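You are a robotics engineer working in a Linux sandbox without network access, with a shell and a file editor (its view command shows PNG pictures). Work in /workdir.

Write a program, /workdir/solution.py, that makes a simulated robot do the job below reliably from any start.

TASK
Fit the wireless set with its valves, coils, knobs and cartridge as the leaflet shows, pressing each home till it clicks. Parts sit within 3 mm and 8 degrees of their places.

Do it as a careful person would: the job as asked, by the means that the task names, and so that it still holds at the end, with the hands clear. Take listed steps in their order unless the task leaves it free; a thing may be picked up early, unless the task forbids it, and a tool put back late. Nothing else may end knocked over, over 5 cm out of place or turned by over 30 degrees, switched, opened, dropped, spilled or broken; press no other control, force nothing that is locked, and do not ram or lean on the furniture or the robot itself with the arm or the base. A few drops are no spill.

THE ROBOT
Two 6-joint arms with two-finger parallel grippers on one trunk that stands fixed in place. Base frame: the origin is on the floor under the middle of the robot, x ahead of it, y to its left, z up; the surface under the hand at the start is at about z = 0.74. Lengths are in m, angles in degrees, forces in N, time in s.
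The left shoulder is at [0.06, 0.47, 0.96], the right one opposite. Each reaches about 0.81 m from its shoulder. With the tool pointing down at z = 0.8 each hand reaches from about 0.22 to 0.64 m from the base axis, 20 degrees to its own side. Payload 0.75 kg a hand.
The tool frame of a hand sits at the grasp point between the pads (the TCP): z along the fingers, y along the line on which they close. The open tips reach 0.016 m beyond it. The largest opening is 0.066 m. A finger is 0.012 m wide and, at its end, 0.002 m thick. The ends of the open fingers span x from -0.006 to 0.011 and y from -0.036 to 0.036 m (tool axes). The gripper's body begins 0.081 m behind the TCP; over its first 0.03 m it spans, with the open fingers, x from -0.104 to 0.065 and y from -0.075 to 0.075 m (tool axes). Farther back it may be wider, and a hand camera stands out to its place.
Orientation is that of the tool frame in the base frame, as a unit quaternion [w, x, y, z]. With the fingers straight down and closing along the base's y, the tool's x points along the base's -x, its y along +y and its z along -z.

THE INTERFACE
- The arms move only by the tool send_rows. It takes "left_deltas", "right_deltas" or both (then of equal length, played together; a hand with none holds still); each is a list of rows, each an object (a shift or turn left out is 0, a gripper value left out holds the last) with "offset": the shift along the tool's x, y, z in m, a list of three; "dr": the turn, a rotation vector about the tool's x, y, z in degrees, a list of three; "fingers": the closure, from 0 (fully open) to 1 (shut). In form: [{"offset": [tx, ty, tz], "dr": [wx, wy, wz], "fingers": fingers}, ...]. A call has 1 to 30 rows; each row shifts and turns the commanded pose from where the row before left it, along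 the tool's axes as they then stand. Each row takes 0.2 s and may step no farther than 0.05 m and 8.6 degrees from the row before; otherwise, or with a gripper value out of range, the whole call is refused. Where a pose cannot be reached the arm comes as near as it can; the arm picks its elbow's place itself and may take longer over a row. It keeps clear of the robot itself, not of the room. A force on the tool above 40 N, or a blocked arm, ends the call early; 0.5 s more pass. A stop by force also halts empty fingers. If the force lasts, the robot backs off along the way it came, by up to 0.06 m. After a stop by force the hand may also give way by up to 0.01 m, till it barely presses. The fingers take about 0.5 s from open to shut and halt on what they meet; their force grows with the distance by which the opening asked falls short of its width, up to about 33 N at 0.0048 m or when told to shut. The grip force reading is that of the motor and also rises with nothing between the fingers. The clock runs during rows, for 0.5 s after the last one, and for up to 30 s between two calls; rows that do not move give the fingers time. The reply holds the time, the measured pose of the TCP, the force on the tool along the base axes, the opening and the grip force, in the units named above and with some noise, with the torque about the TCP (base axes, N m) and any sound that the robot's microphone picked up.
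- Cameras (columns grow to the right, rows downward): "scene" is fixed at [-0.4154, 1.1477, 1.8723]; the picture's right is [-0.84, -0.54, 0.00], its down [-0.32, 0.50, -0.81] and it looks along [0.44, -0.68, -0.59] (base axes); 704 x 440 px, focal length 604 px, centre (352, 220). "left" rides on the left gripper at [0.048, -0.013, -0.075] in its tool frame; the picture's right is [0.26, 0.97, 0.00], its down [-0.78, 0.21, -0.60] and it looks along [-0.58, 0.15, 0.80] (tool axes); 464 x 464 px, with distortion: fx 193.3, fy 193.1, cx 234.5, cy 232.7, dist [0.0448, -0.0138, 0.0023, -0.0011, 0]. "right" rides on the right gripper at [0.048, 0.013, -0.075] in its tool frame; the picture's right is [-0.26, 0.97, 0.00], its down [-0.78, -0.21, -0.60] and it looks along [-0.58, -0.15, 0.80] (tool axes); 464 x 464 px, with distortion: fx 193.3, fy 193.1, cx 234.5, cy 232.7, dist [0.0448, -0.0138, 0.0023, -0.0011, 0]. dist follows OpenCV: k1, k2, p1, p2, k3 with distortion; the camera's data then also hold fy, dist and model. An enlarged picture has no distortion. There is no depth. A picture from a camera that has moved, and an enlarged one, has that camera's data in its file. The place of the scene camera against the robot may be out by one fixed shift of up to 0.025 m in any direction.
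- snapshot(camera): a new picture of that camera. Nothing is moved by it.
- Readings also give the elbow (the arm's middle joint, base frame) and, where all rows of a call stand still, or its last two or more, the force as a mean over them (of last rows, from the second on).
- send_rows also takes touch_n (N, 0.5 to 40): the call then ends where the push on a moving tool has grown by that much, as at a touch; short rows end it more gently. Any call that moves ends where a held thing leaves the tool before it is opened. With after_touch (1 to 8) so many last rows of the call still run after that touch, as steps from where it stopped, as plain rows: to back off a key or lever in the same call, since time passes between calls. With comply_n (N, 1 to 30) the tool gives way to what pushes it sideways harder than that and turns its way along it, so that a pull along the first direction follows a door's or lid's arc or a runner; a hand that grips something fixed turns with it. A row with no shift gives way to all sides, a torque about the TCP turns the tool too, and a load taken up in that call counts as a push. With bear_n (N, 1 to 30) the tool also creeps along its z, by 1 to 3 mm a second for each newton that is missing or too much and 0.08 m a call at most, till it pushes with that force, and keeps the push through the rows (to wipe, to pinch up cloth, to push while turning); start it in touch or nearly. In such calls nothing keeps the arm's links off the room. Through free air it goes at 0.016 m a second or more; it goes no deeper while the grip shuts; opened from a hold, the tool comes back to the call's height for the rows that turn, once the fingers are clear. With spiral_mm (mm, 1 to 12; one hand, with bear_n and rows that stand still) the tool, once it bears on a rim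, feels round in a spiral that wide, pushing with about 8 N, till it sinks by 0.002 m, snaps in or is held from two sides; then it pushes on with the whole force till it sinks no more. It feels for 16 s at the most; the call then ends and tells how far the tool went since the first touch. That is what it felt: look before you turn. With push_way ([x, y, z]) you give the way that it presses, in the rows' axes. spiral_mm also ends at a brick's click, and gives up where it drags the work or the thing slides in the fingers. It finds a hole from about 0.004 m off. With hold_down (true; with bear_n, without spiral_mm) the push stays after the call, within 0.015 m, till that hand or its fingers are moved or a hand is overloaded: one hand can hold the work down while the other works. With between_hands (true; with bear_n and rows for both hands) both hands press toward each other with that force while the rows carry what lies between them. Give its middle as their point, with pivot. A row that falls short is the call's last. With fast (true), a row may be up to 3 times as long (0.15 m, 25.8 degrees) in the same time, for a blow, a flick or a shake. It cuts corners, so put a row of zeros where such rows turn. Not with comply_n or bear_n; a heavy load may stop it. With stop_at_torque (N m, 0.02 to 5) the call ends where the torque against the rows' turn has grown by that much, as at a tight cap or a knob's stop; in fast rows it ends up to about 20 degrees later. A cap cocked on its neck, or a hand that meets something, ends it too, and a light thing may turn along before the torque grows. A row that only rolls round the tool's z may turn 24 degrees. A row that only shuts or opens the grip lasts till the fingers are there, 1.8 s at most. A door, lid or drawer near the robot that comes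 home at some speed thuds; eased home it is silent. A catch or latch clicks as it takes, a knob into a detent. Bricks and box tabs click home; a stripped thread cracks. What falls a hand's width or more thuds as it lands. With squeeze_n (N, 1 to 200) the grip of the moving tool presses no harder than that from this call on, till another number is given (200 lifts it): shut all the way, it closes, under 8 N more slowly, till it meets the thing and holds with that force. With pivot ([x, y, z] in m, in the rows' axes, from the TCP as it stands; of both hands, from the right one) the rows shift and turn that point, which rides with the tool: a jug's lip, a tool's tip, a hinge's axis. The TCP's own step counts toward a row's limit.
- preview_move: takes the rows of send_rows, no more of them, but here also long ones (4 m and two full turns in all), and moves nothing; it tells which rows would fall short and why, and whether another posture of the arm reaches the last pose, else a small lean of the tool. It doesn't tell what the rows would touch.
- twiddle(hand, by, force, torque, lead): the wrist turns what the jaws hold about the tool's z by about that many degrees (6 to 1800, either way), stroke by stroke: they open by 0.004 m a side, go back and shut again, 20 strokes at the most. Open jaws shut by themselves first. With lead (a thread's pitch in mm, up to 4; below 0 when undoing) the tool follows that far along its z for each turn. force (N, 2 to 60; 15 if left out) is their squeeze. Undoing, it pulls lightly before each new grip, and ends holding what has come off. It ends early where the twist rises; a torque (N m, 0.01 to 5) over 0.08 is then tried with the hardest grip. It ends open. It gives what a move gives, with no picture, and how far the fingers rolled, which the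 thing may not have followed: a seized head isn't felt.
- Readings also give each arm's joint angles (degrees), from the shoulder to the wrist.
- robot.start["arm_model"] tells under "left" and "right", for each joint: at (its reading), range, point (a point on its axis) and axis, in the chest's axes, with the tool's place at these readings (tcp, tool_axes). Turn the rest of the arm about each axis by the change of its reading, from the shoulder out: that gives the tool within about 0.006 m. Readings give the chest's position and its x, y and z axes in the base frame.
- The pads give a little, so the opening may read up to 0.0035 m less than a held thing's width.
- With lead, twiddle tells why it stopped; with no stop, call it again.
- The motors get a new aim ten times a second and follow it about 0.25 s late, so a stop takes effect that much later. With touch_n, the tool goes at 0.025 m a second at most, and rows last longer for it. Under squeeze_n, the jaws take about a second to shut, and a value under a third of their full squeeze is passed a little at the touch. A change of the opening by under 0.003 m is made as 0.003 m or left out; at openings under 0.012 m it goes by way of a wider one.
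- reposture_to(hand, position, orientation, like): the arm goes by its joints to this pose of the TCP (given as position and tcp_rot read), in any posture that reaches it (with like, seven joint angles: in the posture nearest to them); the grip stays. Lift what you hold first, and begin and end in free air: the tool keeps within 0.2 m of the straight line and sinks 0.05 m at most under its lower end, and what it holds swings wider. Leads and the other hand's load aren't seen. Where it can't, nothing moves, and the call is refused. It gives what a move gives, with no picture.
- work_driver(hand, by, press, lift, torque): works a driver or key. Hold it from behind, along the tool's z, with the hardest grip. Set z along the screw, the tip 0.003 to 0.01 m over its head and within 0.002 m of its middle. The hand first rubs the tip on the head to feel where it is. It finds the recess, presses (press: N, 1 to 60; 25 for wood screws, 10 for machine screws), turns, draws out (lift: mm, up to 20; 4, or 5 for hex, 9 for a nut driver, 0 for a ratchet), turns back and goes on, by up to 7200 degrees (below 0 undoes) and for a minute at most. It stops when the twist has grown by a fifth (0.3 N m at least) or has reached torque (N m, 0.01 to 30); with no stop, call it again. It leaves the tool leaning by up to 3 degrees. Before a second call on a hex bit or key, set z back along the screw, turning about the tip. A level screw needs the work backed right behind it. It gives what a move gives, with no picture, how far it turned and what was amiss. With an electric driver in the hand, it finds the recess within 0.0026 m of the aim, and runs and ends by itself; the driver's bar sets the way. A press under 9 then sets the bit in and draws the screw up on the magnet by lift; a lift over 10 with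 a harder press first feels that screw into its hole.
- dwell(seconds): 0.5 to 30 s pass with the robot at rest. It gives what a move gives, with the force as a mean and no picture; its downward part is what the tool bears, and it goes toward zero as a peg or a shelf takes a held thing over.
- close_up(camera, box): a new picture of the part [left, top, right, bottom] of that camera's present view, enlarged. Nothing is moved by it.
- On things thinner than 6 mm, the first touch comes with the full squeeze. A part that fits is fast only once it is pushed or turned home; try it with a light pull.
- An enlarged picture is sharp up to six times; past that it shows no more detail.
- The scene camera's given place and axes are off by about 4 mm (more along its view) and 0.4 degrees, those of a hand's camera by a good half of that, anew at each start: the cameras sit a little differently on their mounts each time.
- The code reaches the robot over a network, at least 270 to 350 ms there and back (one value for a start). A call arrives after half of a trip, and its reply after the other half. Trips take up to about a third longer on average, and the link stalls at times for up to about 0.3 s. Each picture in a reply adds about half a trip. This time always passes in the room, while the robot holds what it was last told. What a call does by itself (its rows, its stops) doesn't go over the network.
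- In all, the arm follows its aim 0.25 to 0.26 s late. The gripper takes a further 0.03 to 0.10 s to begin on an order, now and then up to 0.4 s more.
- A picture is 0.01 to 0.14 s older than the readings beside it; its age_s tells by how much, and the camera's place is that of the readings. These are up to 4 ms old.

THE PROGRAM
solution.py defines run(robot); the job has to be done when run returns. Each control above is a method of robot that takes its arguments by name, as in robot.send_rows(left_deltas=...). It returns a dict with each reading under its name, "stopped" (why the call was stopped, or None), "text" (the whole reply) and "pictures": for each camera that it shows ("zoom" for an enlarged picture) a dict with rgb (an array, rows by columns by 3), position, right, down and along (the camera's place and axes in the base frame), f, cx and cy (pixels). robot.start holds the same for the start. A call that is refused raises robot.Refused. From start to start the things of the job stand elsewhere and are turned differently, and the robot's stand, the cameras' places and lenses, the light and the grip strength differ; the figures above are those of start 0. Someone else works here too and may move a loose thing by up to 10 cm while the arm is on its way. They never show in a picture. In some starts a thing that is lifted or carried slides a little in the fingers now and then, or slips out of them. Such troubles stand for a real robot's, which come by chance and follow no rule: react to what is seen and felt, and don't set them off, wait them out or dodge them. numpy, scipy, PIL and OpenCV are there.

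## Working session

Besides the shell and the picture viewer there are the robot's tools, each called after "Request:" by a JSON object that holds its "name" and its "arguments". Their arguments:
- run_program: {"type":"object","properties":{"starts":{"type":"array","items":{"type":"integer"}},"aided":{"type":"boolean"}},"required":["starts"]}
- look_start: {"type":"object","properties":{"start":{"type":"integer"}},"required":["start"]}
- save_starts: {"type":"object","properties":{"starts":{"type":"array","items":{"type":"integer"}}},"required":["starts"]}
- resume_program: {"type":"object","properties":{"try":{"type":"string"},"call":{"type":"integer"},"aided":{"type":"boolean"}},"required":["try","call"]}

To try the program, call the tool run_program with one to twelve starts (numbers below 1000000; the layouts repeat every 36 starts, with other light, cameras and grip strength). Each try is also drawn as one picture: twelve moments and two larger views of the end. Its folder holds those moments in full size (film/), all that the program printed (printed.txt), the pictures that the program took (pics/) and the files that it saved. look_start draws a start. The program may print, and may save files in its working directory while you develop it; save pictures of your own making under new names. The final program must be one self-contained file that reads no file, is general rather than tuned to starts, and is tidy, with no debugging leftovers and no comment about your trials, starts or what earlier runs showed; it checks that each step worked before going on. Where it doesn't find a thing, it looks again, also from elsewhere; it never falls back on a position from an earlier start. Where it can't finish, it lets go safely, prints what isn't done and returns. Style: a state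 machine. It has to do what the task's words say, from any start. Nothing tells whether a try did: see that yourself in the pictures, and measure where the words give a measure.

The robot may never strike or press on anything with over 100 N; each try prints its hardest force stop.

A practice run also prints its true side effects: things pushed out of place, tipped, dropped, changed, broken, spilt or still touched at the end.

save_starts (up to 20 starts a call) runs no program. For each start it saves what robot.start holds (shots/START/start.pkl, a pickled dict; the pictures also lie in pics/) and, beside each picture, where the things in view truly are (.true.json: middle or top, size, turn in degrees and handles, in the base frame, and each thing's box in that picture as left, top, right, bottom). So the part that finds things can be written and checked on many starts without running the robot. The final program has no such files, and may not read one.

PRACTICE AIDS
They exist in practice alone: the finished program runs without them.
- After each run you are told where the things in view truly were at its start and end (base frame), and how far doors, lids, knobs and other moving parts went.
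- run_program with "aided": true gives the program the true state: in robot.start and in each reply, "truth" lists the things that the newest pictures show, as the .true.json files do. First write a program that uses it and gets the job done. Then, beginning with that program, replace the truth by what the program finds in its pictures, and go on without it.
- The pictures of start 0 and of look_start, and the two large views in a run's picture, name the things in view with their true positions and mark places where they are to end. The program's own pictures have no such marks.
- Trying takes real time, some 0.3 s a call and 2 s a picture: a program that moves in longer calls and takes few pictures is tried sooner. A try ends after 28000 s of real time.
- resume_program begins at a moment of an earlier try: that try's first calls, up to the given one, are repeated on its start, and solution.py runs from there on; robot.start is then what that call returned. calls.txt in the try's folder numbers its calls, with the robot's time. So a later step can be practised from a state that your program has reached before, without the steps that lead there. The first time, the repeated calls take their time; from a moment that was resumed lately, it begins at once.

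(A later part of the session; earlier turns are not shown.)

```bash
cd /workdir && cat src/e_scene.py src/f_plan.py
```

```text
# ---------------------------------------------------------------- what is where

class Thing:
    """Its pose is kept against what it was seen from or is fixed to, so that it gains from later calibration."""

    def __init__(self, kind):
        self.kind, self.range, self.merit, self.seat = kind, np.inf, 0.0, None

    def fix(self, base, T):
        self.base, self.local = base, inverse(base()) @ T

    def sighted(self, view, fit):
        self.fix(lambda: view.arm.camera(view.read, view.arm.errors), fit.T)
        self.range, self.merit = norm(self.middle - view.T[:3, 3]), merit(fit)

    @property
    def T(self):
        return self.base() @ self.local

    @property
    def middle(self):
        return apply(self.T, self.kind.middle)

    def yields_to(self, other):
        """Whether this is a poorer reading of the same spot."""
        inside = np.abs(apply(inverse(other.T), self.middle) - other.kind.middle) < np.ptp(other.kind.shape.corners, axis=0) / 2
        rivals = self.kind is other.kind or self.kind in BLOCKS and other.kind in BLOCKS
        return rivals and not self.seat and self.merit < other.merit and inside[:2 if self.kind in BLOCKS else 3].all()


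class Seat:
    """A place in the set for one part."""

    def __init__(self, kind, local):
        self.kind, self.local, self.thing = kind, local, None
        self.clicked, self.home, self.pushes, self.penalty = False, False, 0, 0.0


class Scene:
    """The set, the table's bounds (near, far, right, left) and the things found so far."""

    def __init__(self, arms):
        self.calibration, self.things = Calibration(arms), []
        self.seats = [Seat(kind, local) for kind in PARTS for local in kind.seats]
        self.bounds = np.array([0.17, 0.83, -0.75, 0.5])

    def place_of(self, seat):
        return self.calibration.T @ seat.local

    def next_seats(self):
        """The unfinished seats of the leaflet's first unfinished step."""
        steps = ([seat for seat in self.seats if seat.kind in step and not seat.home] for step in STEPS)
        return next((seats for seats in steps if seats), [])

    def put(self, thing, seat, offset):
        """Note that a part stands in this seat."""
        thing.base, thing.local = lambda: self.calibration.T, seat.local @ offset
        thing.seat, seat.thing = seat, thing

    def loose(self, kind):
        return [thing for thing in self.things if thing.kind is kind and thing.seat is None]

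    def bodies(self, without=None):
        return ([(RADIO, self.calibration.T)] if self.calibration.places else []) + [
            (thing.kind, thing.T) for thing in self.things if thing is not without]

    def room(self, without=None, filled=()):
        return Room(self.bodies(without) + [(seat.kind, self.place_of(seat)) for seat in filled], self.bounds)

    def others(self, view, without=None, radio=None):
        """The shapes that may hide something in this view or lie behind it; radio is where the view shows the set."""
        amend = np.eye(4) if radio is None else radio @ inverse(self.calibration.T)
        return [(gripper_shape(view.width), view.T @ inverse(view.arm.mount))] + [
            (kind.shape, amend @ T) for kind, T in self.bodies(without) if kind is not without]

    def hidden(self, view, kinds):
        """The pixels taken up by the hand, the seated parts and all things of these kinds."""
        return view.covered(self.others(view)[:1] + [(kind.envelope, T) for kind, T in self.bodies() if kind in kinds]
                            + [(thing.kind.envelope, thing.T) for thing in self.things if thing.seat])

    def fit_set(self, views, guess, doubt):
        """The set's pose in views taken from one place, from a guess that is good to doubt (mm)."""
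        others = self.others(views[0], RADIO)
        seen = Edges(views[0], RADIO.shape, guess, others).points
        frame = guess @ pose(p=seen.mean(0) if len(seen) else RADIO.middle)
        return match(views, RADIO, guess, doubt * np.array([1, 1, 0.7, 0.2, 0.2, 0.25]), others, frame)

    def calibrate(self, views, fit):
        arm, T = views[0].arm, fit.T
        jump = norm(apply(T, RADIO.middle) - apply(self.calibration.T, RADIO.middle)) if self.calibration.places else 0
        fit = Fit(views, RADIO.shape, T, [0.03] * 3 + [0.1] * 3, self.others(views[0], RADIO), 1.5 * MM)
        self.calibration.add(views[0], fit, set_moved=arm.errors.any() and jump > 30 * MM)
        for view in views:
            view.T = arm.camera(view.read, arm.errors)

    def sight_set(self, view):
        """Find the set in a whole view, if it shows, and calibrate on it."""
        hidden, fits = self.hidden(view, ()), []
        if self.calibration.places:
            if colour_score(view, RADIO, self.calibration.T, hidden)[1].mean() < 0.15:
                return
            fits.append(self.fit_set([view], self.calibration.T, 10 if view.arm.errors.any() else 22))
        if not fits or fits[0].support < 0.7:
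            guesses = [fit.T for fit in fits] + candidates(view, RADIO, hidden, (0.2, 0.7, -0.4, 0.3))
            fits += [self.fit_set([view], guess, 12) for guess in guesses]
        fit, views = max(fits, key=merit, default=None), [view]
        if fit and fit.support > 0.5 and fit.count > 70:
            views.append(view.arm.look(apply(fit.T, fit.edges[0].points.mean(0)), 0.3))
            fit = self.fit_set(views, fit.T, 4)
            if fit.support > 0.65:
                self.calibrate(views, fit)

    def sight_round(self, arm, point, size):
        """A whole and an enlarged view of a place on the set, and the set's pose in them."""
        views = [arm.look(), arm.look(point, size)]
        for doubt in (7, 14):
            fit = self.fit_set(views, self.calibration.T, doubt)
            say('   set', views[0].n, mm(inverse(self.calibration.T) @ fit.T), '%.2f %d' % (fit.support, fit.count))
            if fit.support > 0.6 and fit.count > 50:
                return views, fit.T
        raise Trouble("the set is not where it was")

    def sight_edges(self, view):
        """Update those bounds of the table that this view shows."""
        lines = np.arange(0.05, 1.0, 5 * MM), np.arange(-0.85, 0.65, 5 * MM)
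        grid = box(*lines, (TABLE_Z,)).reshape(len(lines[0]), -1, 3)
        wood = view.read_off(np.where(self.hidden(view, KINDS), np.nan, view.likeness("wood pine brown")), grid)
        wood[norm(grid - view.T[:3, 3]) > 0.45] = np.nan
        for k, (axis, outward, least) in enumerate(((0, -1, -0.33), (0, 1, 0.78), (1, -1, 0.55), (1, 1, 0.4))):
            seen = np.isfinite(wood).sum(1 - axis)
            share = np.where(seen > 15, np.nansum(wood, 1 - axis) / np.maximum(seen, 1), np.nan)
            step = np.nan_to_num(np.convolve(share, np.repeat([-1, 1], 4) * outward / 4, "same"))
            step *= (lines[axis] * outward > least) & (np.roll(share, -2 * outward) < 0.15)
            if step.max() > 0.5:
                self.bounds[k] = lines[axis][step.argmax()] - 2.5 * MM

    def measure(self, arm, kind, guess, thing=None, odd=False):
        """An enlarged view of a thing that lies about here, and its best fit."""
        view = arm.look(apply(guess, kind.middle), 1.5 * kind.size + 0.02)
        tilt = 20 if odd else 8 if kind is VALVE else 2
        return view, match([view], kind, guess, (9, 9, 10 if odd else 5, tilt, tilt, 10), self.others(view, thing))

    def confirm(self, arm, thing):
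        """Measure a thing anew; tells whether it is still there."""
        view, fit = self.measure(arm, thing.kind, thing.T, thing)
        if merit(fit) < 0.6:
            view, fit = max((view, fit), self.measure(arm, thing.kind, thing.T, thing, True), key=lambda pair: merit(pair[1]))
        if merit(fit) > 0.42:
            thing.sighted(view, fit)
        return merit(fit) > 0.42

    def observe(self, arm, odd=()):
        """Look from where the arm is: refit what is in sight, add what is new and forget what is gone."""
        view = arm.look()
        self.sight_set(view)
        if not arm.errors.any():
            return
        for rank, kind in enumerate(KINDS[1:], 1):
            hidden, confirmed = self.hidden(view, KINDS[:min(rank, 2)]), set()
            for guess in candidates(view, kind, hidden, self.bounds, kind in odd):
                middle = apply(guess, kind.middle)
                distance = norm(middle - view.T[:3, 3])
                thing = next((t for t in self.loose(kind) if norm(t.middle - middle) < 0.35 * kind.size), None)
                confirmed.add(thing)
                if distance < (0.8 * thing.range if thing else 0.55) or thing and thing.merit < 0.7 and distance < 0.4:
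                    zoom, fit = self.measure(arm, kind, guess, thing, kind in odd)
                    if merit(fit) > (0.8 * thing.merit if thing else 0.45):
                        thing = thing or Thing(kind)
                        thing.sighted(zoom, fit)
                        confirmed.add(thing)
                        self.things += [thing] * (thing not in self.things)
            for thing in set(self.loose(kind)) - confirmed:
                score, sight = colour_score(view, kind, thing.T, hidden)
                if sight.min() > 0.8 and score < 0.3 and norm(thing.middle - view.T[:3, 3]) < 0.3:
                    self.things.remove(thing)
        self.things = [thing for thing in self.things if not any(thing.yields_to(other) for other in self.things)]
        self.sight_edges(view)

    def free_spots(self, room, kind):
        """Resting poses for a part, well clear of everything."""
        x0, x1, y0, y1 = self.bounds + np.array([1, -1, 1, -1]) * (kind.size / 2 + 15 * MM)
        points = box(np.arange(x0, min(x1, 0.62), 0.02), np.arange(y0, y1, 0.02), (TABLE_Z + 0.01,))
        gaps, spots = room.gaps(points) - kind.size / 2, []
        while len(points) and gaps.max() > 12 * MM and len(spots) < 50:
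            spots.append(points[np.argmax(np.minimum(gaps, 0.05) - 0.1 * np.abs(points[:, 1]))] * (1, 1, 0))
            apart = norm(points[:, :2] - spots[-1][:2]) > 0.03 + 0.1 * abs(spots[-1][1])
            points, gaps = points[apart], gaps[apart]
        rests = kind.resting(combined(turns(2, range(0, 360, 30 if len(kind.headings) > 1 else 60)), kind.lying))
        return moved(rests, np.reshape(spots, (-1, 1, 3))).reshape(-1, 4, 4)


# ---------------------------------------------------------------- planning

FINGER_BALLS = [(a * x, b * y, z, r, b) for a in (-1, 1) for b in (-1, 1) for x, y, z, r in
                [(4, 1, 14, 2), (5, 2, 9, 3), (6, 3, 3, 4), (8, 6, -10, 6), (13, 8, -25, 8), (18, 13, -45, 12), (18, 15, -65, 14)]]
BODY_BALLS = ([(x, y, -93, 13, 0) for x in (-10, 10) for y in (-64, -35, 0, 35, 64)]
              + [(x, y, z, 14, 0) for x, z in ((-64, -122), (-92, -118), (-98, -130), (-72, -138)) for y in (-13, 13)]
              + [(54, y, -83, 16, 0) for y in (-10, 10)] + [(-6, 0, -125, 32, 0), (0, 0, -160, 38, 0), (0, 0, -200, 38, 0)])
HAND_BALLS = np.array(FINGER_BALLS + BODY_BALLS, float) * (MM, MM, MM, MM, 0.5)
HOVER = 55 * MM
TRANSFER_COST = 2.0


class Room:
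    """The things and walls that the arm has to keep clear of."""

    def __init__(self, bodies, bounds):
        self.bounds = bounds
        self.solids = [(inverse(T @ where), half, radius) for kind, T in bodies for where, half, radius in kind.bulk]
        self.solids.append((shift(0.33, 0, -0.7), np.array([0.5, 1, 0.133]), 0.0))

    def gaps(self, points):
        """Distances from points to the nearest thing or wall, up to 0.1 m."""
        flat = points.reshape(-1, 3)
        gap = np.minimum(np.minimum(self.bounds[1] - flat[:, 0], flat[:, 1] - self.bounds[2]), 0.1)
        for back, half, radius in self.solids:
            over = np.abs(apply(back, flat)) - half
            near = np.flatnonzero(np.maximum(np.maximum(over[:, 0], over[:, 1]), over[:, 2]) < 0.1 + radius)
            over = over[near]
            side = norm(np.maximum(over[:, :2], 0)) + np.minimum(over[:, :2].max(1), 0) - radius
            over = np.stack([side, over[:, 2]], 1)
            gap[near] = np.minimum(gap[near], norm(np.maximum(over, 0)) + np.minimum(over.max(1), 0))
        return gap.reshape(points.shape[:-1])

    def clearance(self, arm, q, width, load=np.zeros((0, 4))):
        """The least gap round the arm at each set of joint angles; the fingertips may come near the table."""
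        T, elbow, wrist, _ = links(arm.shoulder, q)
        balls = np.vstack([HAND_BALLS[:, :4], load])
        points = np.concatenate([apply(T, balls[:, :3]), np.linspace(wrist, elbow, 5, axis=1)[:, 1:]], 1)
        points[:, :len(HAND_BALLS)] += HAND_BALLS[:, 4:] * (T[:, :3, 1] * np.reshape(width, (-1, 1)))[:, None]
        radii = np.r_[balls[:, 3], 0.035, 0.035, 0.04, 0.05]
        return (np.minimum(self.gaps(points), points[..., 2] - TABLE_Z + 6 * MM * (radii < 5 * MM)) - radii).min(1)

    def cost(self, arm, grips, width, way, lengths):
        """What speaks against reaching each of these tool poses along its way; infinite where it cannot be done."""
        q = solve(arm.shoulder, moved(grips[..., None, :, :], way[..., None, :] * np.array(lengths)[:, None]))
        margin = joint_margin(q).min(-1)
        usable = ((margin > 0) & (grips[..., 2, 2] < -0.15)
                  & (np.nan_to_num(np.abs(np.diff(q, axis=-2))).max((-1, -2)) < 40 * DEG))
        width = np.repeat(np.broadcast_to(np.minimum(width, OPEN), usable.shape)[usable], len(lengths))
        gap = self.clearance(arm, q[usable].reshape(-1, 6), width).reshape(-1, len(lengths)).min(1)
        cost = np.full(usable.shape, np.inf)
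        cost[usable] = (np.where(gap > -6 * MM, np.clip(1 - gap / (9 * MM), 0, None) ** 2 * 4, np.inf)
                        + np.clip(1 - margin[usable] / (15 * DEG), 0, None) ** 2)
        return cost

    def route(self, arm, goal, width, load=np.zeros((0, 4))):
        """Joint angles by which the arm gets to the goal, lifted on the way as far as is needed."""
        lifts = np.array([(0, a, b, 0, 0, 0) for a, b in ((0, 0), (-8, 5), (-16, 10), (-28, 20), (-45, 35))]) * DEG
        paths = np.clip([(arm.q, arm.q + a, goal + b, goal) for a in lifts for b in lifts], Q_LOW - 1, HARD_HIGH + 0.1)
        q = np.concatenate([np.linspace(paths[:, k], paths[:, k + 1], count, axis=1)
                            for k, count in enumerate((5, 24, 5))], 1)
        gap = self.clearance(arm, q.reshape(-1, 6), width, load).reshape(q.shape[:2])
        steps = np.abs(np.diff(q, axis=1)).max(-1)
        risk = np.sum(np.clip(1 - gap[:, 1:] / (45 * MM), 0, None) ** 3 * (steps + 0.01), 1)
        return paths[np.argmin(100 * risk + steps.sum(1))][1:]


def way_up(grips):
    """The way that leads up from a grip without either finger crossing what is between them."""
    return unit(UP - grips[..., 2, 1:2] * grips[..., :3, 1])


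def pick_costs(room, arm, thing):
    """For each grip, the cost of taking the thing so, and the opening to come with."""
    grips, widths = thing.T @ thing.kind.grips, thing.kind.widths
    roomy, tight = (room.cost(arm, grips, widths + 2 * slack, way_up(grips), (0, 12 * MM, 30 * MM, HOVER))
                    for slack in (9 * MM, 4 * MM))
    return (np.minimum(roomy, tight + 1) + 3 * grips[..., 2, 1] ** 2,
            np.minimum(widths + 2 * np.where(roomy <= tight + 1, 9 * MM, 4 * MM), OPEN))


def spot_costs(room, arm, grips, width):
    """The cost of taking or leaving a part with these tool poses."""
    return room.cost(arm, grips, width + 20 * MM, way_up(grips), (0, HOVER)) + 3 * grips[..., 2, 1] ** 2


def seat_costs(room, arm, grips, width):
    return room.cost(arm, grips, width + 12 * MM, UP, (0, 20 * MM, HOVER))


class Move:
    """One part to be taken by one arm, either to its seat or to a spot from which it can be taken better."""

    def __init__(self, cost, thing, arm, index, opening, seat, spot=None):
        self.cost, self.thing, self.arm, self.opening, self.seat, self.spot = cost, thing, arm, opening, seat, spot
        self.grip, self.width = thing.kind.grips[index], thing.kind.widths[index[1]]
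        self.tries, self.bias = 0, np.zeros(3)


class Planner:
    """Chooses the next move of a step so that all its parts can still be fitted."""

    def __init__(self, scene, arms, things, seats):
        self.scene, self.arms, self.things, self.seats = scene, arms, things, seats
        self.picks = {thing: np.array([pick_costs(scene.room(without=thing), arm, thing) for arm in arms])
                      for thing in things}
        self.seatings = {}

    def seating(self, seat, filled=frozenset()):
        """For each arm and grip, the cost at this seat once the filled ones are taken."""
        if (seat, filled) not in self.seatings:
            room, kind = self.scene.room(filled=filled), seat.kind
            grips = self.scene.place_of(seat) @ kind.grips
            self.seatings[seat, filled] = np.array(
                [seat_costs(room, arm, grips, kind.widths).min(0) for arm in self.arms])[:, None] + kind.costs + seat.penalty
        return self.seatings[seat, filled]

    def sequence(self, things, filled=frozenset()):
        """The least cost of fitting these things, and the first thing and seat of that order."""
        options = [(0.0 if not things or len(filled) == len(self.seats) else 1e4, None, None)]
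        for thing in things:
            for seat in self.seats:
                if seat.kind is thing.kind and seat not in filled:
                    pick = self.picks[thing][:, 0]
                    cost = (self.seating(seat, filled) + np.minimum(pick, pick.min() + TRANSFER_COST)).min()
                    rest = self.sequence([t for t in things if t is not thing], filled | {seat})[0]
                    options.append((min(cost, 100) * (1 + 0.1 * len(things)) + rest, thing, seat))
        return min(options, key=lambda option: option[0])

    def next_move(self, begun=None):
        """The best move; grips like that of a move already begun are preferred."""
        _, thing, seat = self.sequence(self.things)
        pick, opening = self.picks[thing][:, 0], self.picks[thing][:, 1]
        if begun:
            turn = np.einsum("ij,...ij->...", begun.arm.tool[:3, :3], (thing.T @ thing.kind.grips)[..., :3, :3])
            pick += np.array([np.minimum(3 - turn, 0.2) * 4 if arm is begun.arm else 1 + 0 * turn for arm in self.arms])
        total = pick + self.seating(seat)
        best = np.unravel_index(total.argmin(), total.shape)
        moves = [Move(total[best], thing, self.arms[best[0]], best[1:], opening[best], seat)]
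        if total[best] > pick.min() + self.seating(seat).min() + TRANSFER_COST:
            moves += self.transfers(thing, seat)
        move = min(moves, key=lambda move: move.cost)
        if not np.isfinite(move.cost):
            raise Trouble(f"no way to fit the {thing.kind.name}")
        return move

    def transfers(self, thing, seat):
        """Moves that lay the thing down where a grip that suits the seat can take it."""
        kind, room = thing.kind, self.scene.room(without=thing)
        spots = self.scene.free_spots(room, kind)
        seating, onward = self.seating(seat)[:, 0], np.full(len(spots), np.inf)
        for a, g in zip(*np.unravel_index(np.argsort(seating, None)[:8], seating.shape)):
            grips = spots[:, None] @ kind.grips[:, g]
            top = grips[np.arange(len(spots)), np.argmin(grips[..., 2, 2] + np.abs(grips[..., 2, 1]), 1)]
            onward = np.minimum(onward, seating[a, g] + spot_costs(room, self.arms[a], top, kind.widths[g]))
        pick, opening = self.picks[thing][:, 0], self.picks[thing][:, 1]
        spots, onward, moves = spots[onward < 20], onward[onward < 20], []
        for best in zip(*np.unravel_index(np.argsort(pick, None)[:16], pick.shape)):
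            if np.isfinite(pick[best]) and len(spots):
                arm, grip = self.arms[best[0]], kind.grips[best[1:]]
                turned = kind.symmetry[np.argmin((spots[0] @ kind.symmetry @ grip)[:, 2, 2].round(2))]
                total = (onward + spot_costs(room, arm, spots @ turned @ grip, kind.widths[best[2]])
                         + 0.5 * norm(spots[:, :3, 3] - thing.T[:3, 3]))
                moves.append(Move(TRANSFER_COST + pick[best] + total.min(), thing, arm, best[1:], opening[best], seat,
                                  spots[total.argmin()] @ turned))
        return moves


def cheapest(arms, goals, costs_for):
    """The arm and the one of these tool poses that cost least."""
    costs = np.array([costs_for(arm) for arm in arms])
    which, index = np.unravel_index(costs.argmin(), costs.shape)
    return (arms[which], goals[index]) if np.isfinite(costs.min()) else (None, None)


def pointing(leans):
    """Turns of the tool that lean by these angles, all round."""
    return combined(turns(2, range(0, 360, 15)), [leaning(lean) for lean in leans])


def lookout(scene, arms, point, variant):
    """An arm and tool pose from which the camera sees a point; the variants look from different sides."""
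    R, room = pointing((0, 15, 30, 45, 60)), scene.room()
    goals = np.concatenate([pose(R, point - distance * R[:, :, 2]) for distance in (0.17, 0.23)])
    wish = unit(rot(2, 2.1 * variant)[0] * 0.5 * (variant > 0) - UP)
    return cheapest(arms, goals, lambda arm: room.cost(arm, goals, OPEN, UP, (-0.03, 0, 0.02)) + norm(goals[:, :3, 2] - wish)
                    + norm(goals[:, :3, 3] - point) + 0.1 * np.nan_to_num(norm(solve(arm.shoulder, goals) - PARKED)))


def push_pose(scene, arms, seat):
    """An arm and tool pose whose fingertips rest on top of the part in this seat."""
    R, place, kind = pointing((0, 10, 20, 30, 40, 50, 60)), scene.place_of(seat), seat.kind
    goals, room = place @ pose(R, kind.top - 16 * MM * R[:, :, 2]), scene.room(without=seat.thing)
    askew = 1 + R[:, 2, 2] + (2 * R[:, 0, 1] ** 2 if kind is CARTRIDGE else 0)
    arm, goal = cheapest(arms, goals, lambda arm: seat_costs(room, arm, goals, 0) + 3 * askew)
    if not arm:
        raise Trouble(f"no way to push the {kind.name}")
    return arm, goal


def lay_pose(scene, arms, arm, thing, move):
    """The tool pose at which to let go of the held part."""
    room = scene.room(without=thing)
    spots = scene.free_spots(room, thing.kind) if move.spot is None else move.spot[None]
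    goals = (spots[:, None] @ thing.kind.symmetry @ inverse(thing.local)).reshape(-1, 4, 4)
    goal = cheapest([arm], goals, lambda arm: spot_costs(room, arm, goals, move.width) + norm(goals[:, :3, 3] - thing.middle))[1]
    if goal is None:
        move.spot = None
        raise Trouble(f"no place to put the {thing.kind.name}")
    return goal
```

```bash
cd /workdir && cat src/g_job.py src/zdev.py
```

```text
# ---------------------------------------------------------------- the job

PARKED = np.array([0, -20, 95, 0, 100, 0]) * DEG
LOOKOUTS = [(0.32, 0.08, 1.04, 0, 0), (0.47, 0.12, 1.06, 20, -25), (0.48, 0.33, 1.04, 8, 0), (0.33, 0.33, 1.03, 0, 0)]
SEARCH_POINTS = box((0.3, 0.48, 0.66), (0, -0.2, 0.2, -0.4, 0.4, -0.58), (TABLE_Z,))
SEARCH_ROUNDS, MOST_SETBACKS, ENTRY_TRIES = 3, 40, 12
FINGERTIPS = np.array([0, 0, 16 * MM])


class Job:
    """The state machine: each state is a method that returns the next one."""

    def __init__(self, robot):
        self.arms = [Arm(robot, "left"), Arm(robot, "right")]
        self.scene = Scene(self.arms)
        self.move = self.held = None
        self.leads, self.searches, self.setbacks = [], 0, 0

    def run(self):
        state = self.survey
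        while state:
            try:
                say('STATE', state.__name__, 't=%.0f' % self.arm.time)
                state = state()
            except Trouble as trouble:
                say('TROUBLE', trouble)
                self.setbacks += 1
                if self.setbacks < MOST_SETBACKS:
                    state = self.recover
                else:
                    print(f"Giving up: {trouble}.")
                    state = self.finish if self.setbacks < MOST_SETBACKS + 3 else None
        for seat in self.scene.seats:
            if not seat.home:
                print(f"Not done: a {seat.kind.name} is not pressed home.")

    # ---- states

    def survey(self):
        """Look over the whole table with both hands' cameras."""
        for arm, side in zip(self.arms, (1, -1)):
            for x, y, z, tilt, yaw in LOOKOUTS:
                y = side * y - (0.06 if abs(y) > 0.2 else 0.03) * (side < 0)
                self.travel(arm, pose(leaning(tilt, turns(2, side * yaw)), (x, y, z)))
                self.scene.observe(arm)
        say('bounds', self.scene.bounds / MM, *['\n   %s %s %.2f' % (t.kind.name, t.middle / MM, t.merit) for t in self.scene.things])
        return self.plan

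    def plan(self):
        """Choose the next move of the leaflet's first unfinished step."""
        scene, seats = self.scene, self.scene.next_seats()
        if not seats:
            return self.inspect
        if any(seat.thing for seat in seats):
            return self.push_home
        things = [thing for kind in {seat.kind for seat in seats} for thing in scene.loose(kind)]
        if not things or not scene.calibration.places:
            return self.search
        self.move = Planner(scene, self.arms, things, seats).next_move()
        say('MOVE', self.move.thing.kind.name, self.move.arm.side, '%.1f' % self.move.cost, self.move.thing.middle / MM, 'transfer' if self.move.spot is not None else '')
        return self.approach

    def search(self):
        """Look for what is missing: first where it was last, then all over the table, each round from another side."""
        lap, index = divmod(self.searches, len(SEARCH_POINTS))
        if lap >= SEARCH_ROUNDS:
            print("Giving up: a part cannot be found.")
            return self.finish
        self.searches += not self.leads
        point = self.leads.pop() if self.leads else SEARCH_POINTS[index]
        if self.face(point, lap + len(self.leads)):
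            self.scene.observe(self.arm, odd={seat.kind for seat in self.scene.next_seats()})
        return self.plan

    def approach(self):
        """Hover over the part, make sure that it is still there, and settle on the grip."""
        move, scene = self.move, self.scene
        grip = move.thing.T @ move.grip
        self.travel(move.arm, moved(grip, HOVER * way_up(grip)))
        self.arm.grip(move.opening)
        scene.observe(self.arm)
        if not (move.thing in scene.things and scene.confirm(self.arm, move.thing)):
            self.lose(move.thing)
            return self.plan
        self.move = Planner(scene, self.arms, [move.thing], [move.seat]).next_move(move)
        step = to_step(inverse(grip) @ move.thing.T @ self.move.grip)
        near = self.move.arm is move.arm and norm(step[:3]) < 25 * MM and norm(step[3:]) < 25 * DEG
        say('   grip', self.move.arm.side, '%.1f' % self.move.cost, 'opening %.0f' % (self.move.opening / MM), 'tilt %.0f' % (np.arccos(-(move.thing.T @ self.move.grip)[2, 2]) / DEG), near)
        self.setbacks += 0 if near else 0.5
        return self.grasp if near or self.setbacks > MOST_SETBACKS else self.approach

    def grasp(self):
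        """Take the part, lift it and see how it sits in the fingers."""
        arm, move, thing = self.arm, self.move, self.move.thing
        arm.grip(move.opening)
        grip = thing.T @ move.grip
        arm.straight(moved(grip, 24 * MM * way_up(grip)))
        before = thing.middle
        if not self.scene.confirm(arm, thing) or norm(thing.middle - before) > 12 * MM:
            raise Trouble(f"the {thing.kind.name} has moved")
        grip = thing.T @ move.grip
        for height in (15 * MM, 8 * MM, 3 * MM, 0):
            miss = arm.steer(np.zeros(3), grip[:3, 3] + height * way_up(grip), free=height > 5 * MM)
        say('at grip', mm(inverse(grip) @ arm.tool), arm.force)
        arm.grip(0)
        say('width %.1f %.1f' % (arm.width / MM, move.width / MM))
        if abs(arm.width + 1 * MM - move.width) > 4.5 * MM:
            arm.grip(move.opening)
            raise Trouble(f"the fingers missed the {thing.kind.name}")
        thing.fix(lambda: arm.tool, thing.T)
        self.held, self.searches = thing, 0
        arm.straight(moved(arm.tool, HOVER * way_up(grip)))
        self.check_hold()
        return self.carry if move.spot is None else self.lay_down

    def carry(self):
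        """Bring the part over its seat, turned in the way that suits the arm best."""
        thing, scene = self.held, self.scene
        goals = scene.place_of(self.move.seat) @ thing.kind.symmetry @ inverse(thing.local)
        costs = seat_costs(scene.room(without=thing), self.arm, goals, self.move.width)
        say('   seat cost %.1f' % costs.min())
        if not np.isfinite(costs.min()):
            return self.lay_down
        self.travel(self.arm, moved(goals[costs.argmin()], HOVER * UP))
        self.check_hold()
        return self.enter

    def enter(self):
        """Set the part onto the mouth of its seat; if it rests on the rim, lift it and aim anew."""
        arm, move, thing, kind = self.arm, self.move, self.held, self.held.kind
        move.tries += 1
        if move.tries > ENTRY_TRIES:
            move.seat.penalty += 1
            return self.lay_down
        arm.sounds.clear()
        place = self.sight_seat()
        if move.tries == 1 or norm(to_step(inverse(place) @ thing.T)[3:]) > 2 * DEG:
            arm.straight(moved(place @ inverse(thing.local), (kind.travel + 16 * MM) * UP))
            place = self.sight_seat()
        slant = arm.slant()
        for heights in ((12, 8), (5, 2, -1)):
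            tip, mouth = apply(thing.local, kind.tip), apply(place, kind.tip) + kind.travel * UP + move.bias
            for height in heights:
                miss = arm.steer(tip, mouth + height * MM * (UP + slant), free=height > 0)
                say('   h', height, miss / MM, arm.force)
            if height < 0:
                arm.press(tip, 4)
            place = self.sight_seat()
        off = apply(thing.T, kind.tip) - apply(place, kind.tip) - kind.travel * UP
        sight = apply(thing.T, kind.tip) - (arm.tool @ arm.mount)[:3, 3]
        depth_error = sight * off[2] / sight[2]
        say('   ENTRY', kind.name, move.tries, off / MM, 'aside', (off - depth_error) / MM, 'bias', move.bias / MM)
        if abs(off[2]) < 3 * MM:
            move.bias += (depth_error - move.bias) * (0.5 if off[2] > -1.5 * MM else 0)
        if off[2] < -2 * MM and norm(off[:2]) < 3 * MM or norm(off - depth_error) < kind.catch:
            return self.press
        arm.ease_off(14 * MM)
        return self.enter

    def press(self):
        """Press the part on till it clicks, setting it upright whenever it has given way; then let go."""
        arm, move, thing, kind = self.arm, self.move, self.held, self.held.kind
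        gripped, lowest, stalls = apply(thing.local, kind.middle), kind.travel, 0
        while stalls < 3:
            tip = apply(thing.local, kind.tip)
            arm.bear_down(tip, 25, 2 * MM)
            arm.press(tip, 1)
            place = self.sight_seat()
            height, lean = thing.T[2, 3] - place[2, 3] - move.bias[2], thing.T[:3, kind.axis] - place[:3, kind.axis]
            stalls, lowest = (stalls + 1) * (height > lowest - 0.8 * MM), min(lowest, height)
            lever = arm.tool[2, 3] - apply(arm.tool, tip)[2]
            say('   PRESSED height %.1f tilt %.1f slid %.1f' % (height / MM, norm(lean) / DEG, norm(apply(thing.local, kind.middle) - gripped) / MM), arm.sounds)
            if arm.clicked:
                break
            if stalls and height > kind.travel - 2 * MM and kind is not CARTRIDGE or lever < 0.03 and norm(lean) > 6 * DEG:
                arm.ease_off(kind.travel - height + 14 * MM)
                return self.enter
            if norm(apply(thing.local, kind.middle) - gripped) > 4 * MM:
                break
            if lever > 0.03 and norm(lean) > 1.2 * DEG:
                arm.steer(np.zeros(3), arm.tool[:3, 3] - lean * lever, free=False)
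        arm.press(tip, 0)
        arm.grip(move.width + 12 * MM)
        self.held = None
        self.scene.put(thing, move.seat, inverse(place) @ thing.T)
        move.seat.clicked = arm.clicked
        arm.straight(moved(arm.tool, HOVER * UP))
        self.check_seat(move.seat)
        return self.plan

    def push_home(self):
        """Push a part that stands in its seat home with the fingertips."""
        scene = self.scene
        seat = next(seat for seat in scene.next_seats() if seat.thing)
        arm, goal = push_pose(scene, self.arms, seat)
        self.travel(arm, moved(goal, 35 * MM * UP))
        arm.grip(seat.kind.push_width)
        arm.straight(moved(goal, 18 * MM * UP))
        seat.pushes += 1
        place = self.check_seat(seat)
        if seat.thing and not seat.home:
            arm.sounds.clear()
            top = apply(place @ inverse(seat.local) @ seat.thing.local, seat.kind.top)
            for height in (12, 7, 3, 0):
                arm.steer(FINGERTIPS, top + height * MM * UP, free=height > 4)
            arm.press(FINGERTIPS, 4)
            arm.bear_down(FINGERTIPS, 31, seat.kind.travel)
            seat.clicked |= arm.clicked
            arm.ease_off(25 * MM)
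            self.check_seat(seat)
        if seat.pushes > 3 and not seat.home:
            print(f"Giving up: the {seat.kind.name} does not click.")
            return self.finish
        return self.plan

    def lay_down(self):
        """Put the part on the table, where it can be taken better."""
        arm, thing, scene = self.arm, self.held, self.scene
        goal = lay_pose(scene, self.arms, arm, thing, self.move)
        self.travel(arm, moved(goal, HOVER * way_up(goal)))
        self.check_hold()
        arm.straight(moved(goal, 18 * MM * way_up(goal)))
        for height in range(12, -12, -2):
            miss = arm.steer(np.zeros(3), goal[:3, 3] + height * MM * UP, free=height > 7)
            say('   lay', height, miss / MM, arm.force)
            if height < 7 and miss[2] > 2.5 * MM:
                break
        arm.grip(self.move.width + 16 * MM)
        self.held = None
        thing.fix(lambda: np.eye(4), thing.T)
        arm.straight(moved(arm.tool, HOVER * way_up(goal)))
        self.setbacks += 0.5
        if not scene.confirm(arm, thing):
            self.lose(thing)
        return self.plan

    def inspect(self):
        """Look once more at every seat."""
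        for seat in self.scene.seats:
            if self.face(self.scene.place_of(seat)[:3, 3], 0):
                self.check_seat(seat)
        return self.plan if self.scene.next_seats() else self.finish

    def recover(self):
        """Get clear after a setback, and go on with what the hand still holds."""
        arm = self.arm
        if self.held and arm.width < self.move.width - 7 * MM:
            self.lose(self.held)
            self.held = None
        if not self.held:
            arm.grip(min(arm.width + 12 * MM, OPEN))
        arm.rise(HOVER if self.scene.room(without=self.held).clearance(arm, arm.q[None], arm.width)[0] < 0.04 else 0)
        if self.held:
            return self.carry if self.move.spot is None else self.lay_down
        return self.plan if self.scene.calibration.places else self.survey

    def finish(self):
        """Leave nothing in the hands and take them clear of the work."""
        if self.held and self.setbacks <= MOST_SETBACKS + 1:
            self.lay_down()
        for arm in self.arms:
            self.park(arm)
        return None

    # ---- what the states share

    def park(self, arm):
        if np.abs(arm.q - PARKED).max() > 10 * DEG:
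            arm.glide(self.scene.room().route(arm, PARKED, arm.width))

    def travel(self, arm, goal):
        """Move one arm to a tool pose, with the other one out of the way."""
        if arm is not self.arm or not self.scene.things:
            self.arm = self.arms[arm is self.arms[0]]
            self.park(self.arm)
        self.arm, load = arm, np.zeros((0, 4))
        if self.held:
            load = np.c_[apply(self.held.local, self.held.kind.balls[:, :3]), self.held.kind.balls[:, 3]]
        arm.glide(self.scene.room(without=self.held).route(arm, arm.joints_for(goal), arm.width, load))
        say('   arrived', (arm.tool[:3, 3] - goal[:3, 3]) / MM)

    def face(self, point, variant):
        """Point a camera at a place, if any arm can."""
        arm, goal = lookout(self.scene, self.arms, point, variant)
        if arm:
            self.travel(arm, goal)
            arm.grip(OPEN)
        return arm is not None

    def lose(self, thing):
        """Forget where a part is, and note where to look for it first."""
        self.leads = [thing.middle * (1, 1, 0) + TABLE_Z * UP] * 3
        self.scene.things = [other for other in self.scene.things if other is not thing]

    def check_hold(self):
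        """Measure how the part sits in the fingers."""
        arm, thing, kind = self.arm, self.held, self.held.kind
        if arm.width < self.move.width - 7 * MM:
            raise Trouble(f"the {kind.name} slipped out")
        view = arm.look(thing.middle, 1.2 * kind.size + 0.02)
        others, frame = self.scene.others(view, thing), pose(arm.tool[:3, :3], thing.middle)
        fit = match([view], kind, thing.T, (4, 2.5, 4, 3, 7, 3), others, frame, kind is KNOB)
        if merit(fit) < 0.55:
            fit = max(fit, match([view], kind, thing.T, (9, 3, 9, 8, 20, 8), others, frame, kind is KNOB), key=merit)
        say('held', view.n, mm(inverse(frame) @ fit.T @ inverse(thing.T) @ frame), 'merit %.2f' % merit(fit))
        overlay('held', view, [(kind.shape, fit.T, others)])
        if merit(fit) > 0.3:
            thing.fix(thing.base, fit.T)

    def sight_seat(self):
        """The seat's pose as the camera shows it now, turned to suit the held part, which is measured too."""
        arm, thing, seat, scene = self.arm, self.held, self.move.seat, self.scene
        kind = thing.kind
        if arm.width < self.move.width - 7 * MM:
            raise Trouble(f"the {kind.name} slipped out")
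        views, radio = scene.sight_round(arm, apply(scene.place_of(seat), kind.tip) + 0.02 * UP, 0.1)
        others = scene.others(views[0], thing, radio)
        spread = np.r_[np.array([3, 2, 3]) * MM, np.array([3, 5, 3]) * DEG]
        fit = Fit(views, kind.shape, thing.T, spread, others, 2 * MM, pose(arm.tool[:3, :3], thing.middle))
        pins, in_sight = fit.support_of(range(4))
        if kind is VALVE and (pins < 0.3 or in_sight < 8) and thing.T[2, 3] > (radio @ seat.local)[2, 3] + kind.travel + 4 * MM:
            fit = match(views, kind, fit.T, (2, 2, 2, 2, 2, 2), others)
            say('   respun %.2f %d' % (pins, in_sight), mm(inverse(thing.T) @ fit.T), fit.support_of(range(4)))
        if fit.support < 0.5:
            self.check_hold()
        else:
            thing.fix(thing.base, fit.T)
        for v in views:
            overlay('seat', v, [(kind.shape, thing.T, others), (RADIO.shape, radio, scene.others(v, RADIO))])
        places = radio @ seat.local @ kind.symmetry
        place = places[np.argmin(norm(to_step(inverse(places) @ thing.T)[:, 3:]))]
        say('   off', views[1].n, mm(inverse(place) @ thing.T), 'sup %.2f' % fit.support, 'force', arm.force)
        return place

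    def check_seat(self, seat):
        """Measure how the part stands in its seat; it is home when it has clicked and sits right down."""
        scene, thing, kind = self.scene, seat.thing, seat.kind
        views, radio = scene.sight_round(self.arm, thing.middle, 1.3 * kind.size + 0.02)
        others, place = scene.others(views[0], thing, radio), radio @ seat.local
        fit = match_seated(views, kind, place, others)
        if merit(fit) < 0.5:
            fit = max(fit, match(views[::-1], kind, radio @ thing.local, (1.5, 1.5, 4, 4, 4, 2), others, place), key=merit)
        off = to_step(inverse(place) @ fit.T)
        say('   CHECK', kind.name, views[1].n, mm(inverse(place) @ fit.T), 'merit %.2f' % merit(fit), 'clicked', seat.clicked)
        overlay('check', views[1], [(kind.shape, fit.T, others), (RADIO.shape, radio, scene.others(views[1], RADIO))])
        if merit(fit) > 0.3 and norm(off[:2]) < 3 * MM:
            scene.put(thing, seat, inverse(place) @ fit.T)
            seat.home = (seat.clicked or seat.pushes > 1) and off[2] < 3.5 * MM
        elif seat.clicked:
            seat.home = True
        else:
            self.lose(thing)
            seat.thing = None
        return place


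def run(robot):
    Job(robot).run()


# ---- development hooks
import pickle, time, sys, traceback
np.set_printoptions(precision=1,suppress=True,linewidth=170)
LOG=[];T0=time.process_time()
def mm(T): s=to_step(T);return np.r_[s[:3]/MM,s[3:]/DEG]
def say(*a): print(*a,file=open('trace.txt','a'))
_look=Arm.look
def look(self,at=None,size=0.0):
    v=_look(self,at,size);v.n=len(LOG);LOG.append(dict(side=self.side,read=v.read,errors=self.errors.copy(),width=v.width,T=v.T,f=v.f,centre=v.centre,jpg=cv2.imencode('.jpg',v.rgb,[1,96])[1]));return v
Arm.look=look
def overlay(name,view,pairs):
    LOG[view.n]['poses']=[T for _,T,_ in pairs]
    im=np.ascontiguousarray(view.rgb.copy())
    for shape,T,others in pairs:
        e=Edges(view,shape,T,others)
        if len(e.points)<2: continue
        at,sure=e.search(T,2.5)
        for a,b,s in zip(e.pixels(T),at,sure):
            x,y=np.rint(a).astype(int);im[max(y,0):y+1,max(x,0):x+2]=(0,255,255) if s>.3 and norm(a-b)<1.5 else (255,0,255)
    cv2.imwrite('o%03d_%s.jpg'%(view.n,name.replace(' ','')),im[...,::-1])
_measure=Scene.measure
def measure(self,arm,kind,guess,thing=None,odd=False):
    v,f=_measure(self,arm,kind,guess,thing,odd);LOG[v.n].update(kind=kind.name,guess=guess,fit=f.T,merit=merit(f),bodies=[(k.name,T) for k,T in self.bodies(thing)])
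    say('  measure',v.n,kind.name,apply(f.T,kind.middle)/MM,'merit %.2f'%merit(f),'known' if thing else '');overlay(kind.name,v,[(kind.shape,f.T,self.others(v,thing))]);return v,f
Scene.measure=measure
_cal=Scene.calibrate
def calibrate(self,views,fit):
    d=mm(inverse(self.calibration.T)@fit.T) if self.calibration.places else 0;_cal(self,views,fit);say('  calib',views[0].n,views[0].arm.side,'%.2f %d'%(fit.support,fit.count),d,views[0].arm.errors/np.r_[[DEG]*6,[MM]*3,[DEG]*3])
Scene.calibrate=calibrate
MOVES=[]
_call=Arm.call
def call(self,control,**k):
    r=_call(self,control,**k)
    extra=[l for l in r['text'].splitlines() if l.startswith(('heard','stopped')) or 'reach' in l]
    if extra: say('  reply',extra)
    return r
Arm.call=call
_note=Arm.note
def note(self,reply):
    _note(self,reply)
    if hasattr(self,'lead'):
        f=sys._getframe(2);names=[]
        while f and len(names)<4: names.append(f.f_code.co_name);f=f.f_back
        MOVES.append(dict(side=self.side,t=self.time,aim=self.aim.copy(),read=self.read.copy(),lead=self.lead.copy(),force=self.force,width=self.width,names=names))
Arm.note=note
_run=run
def run(robot):
    try: _run(robot)
    except Exception: traceback.print_exc(file=sys.stdout)
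    finally: pickle.dump(LOG,open('views.pkl','wb'));pickle.dump(MOVES,open('moves.pkl','wb'));say('cpu',time.process_time()-T0)
```

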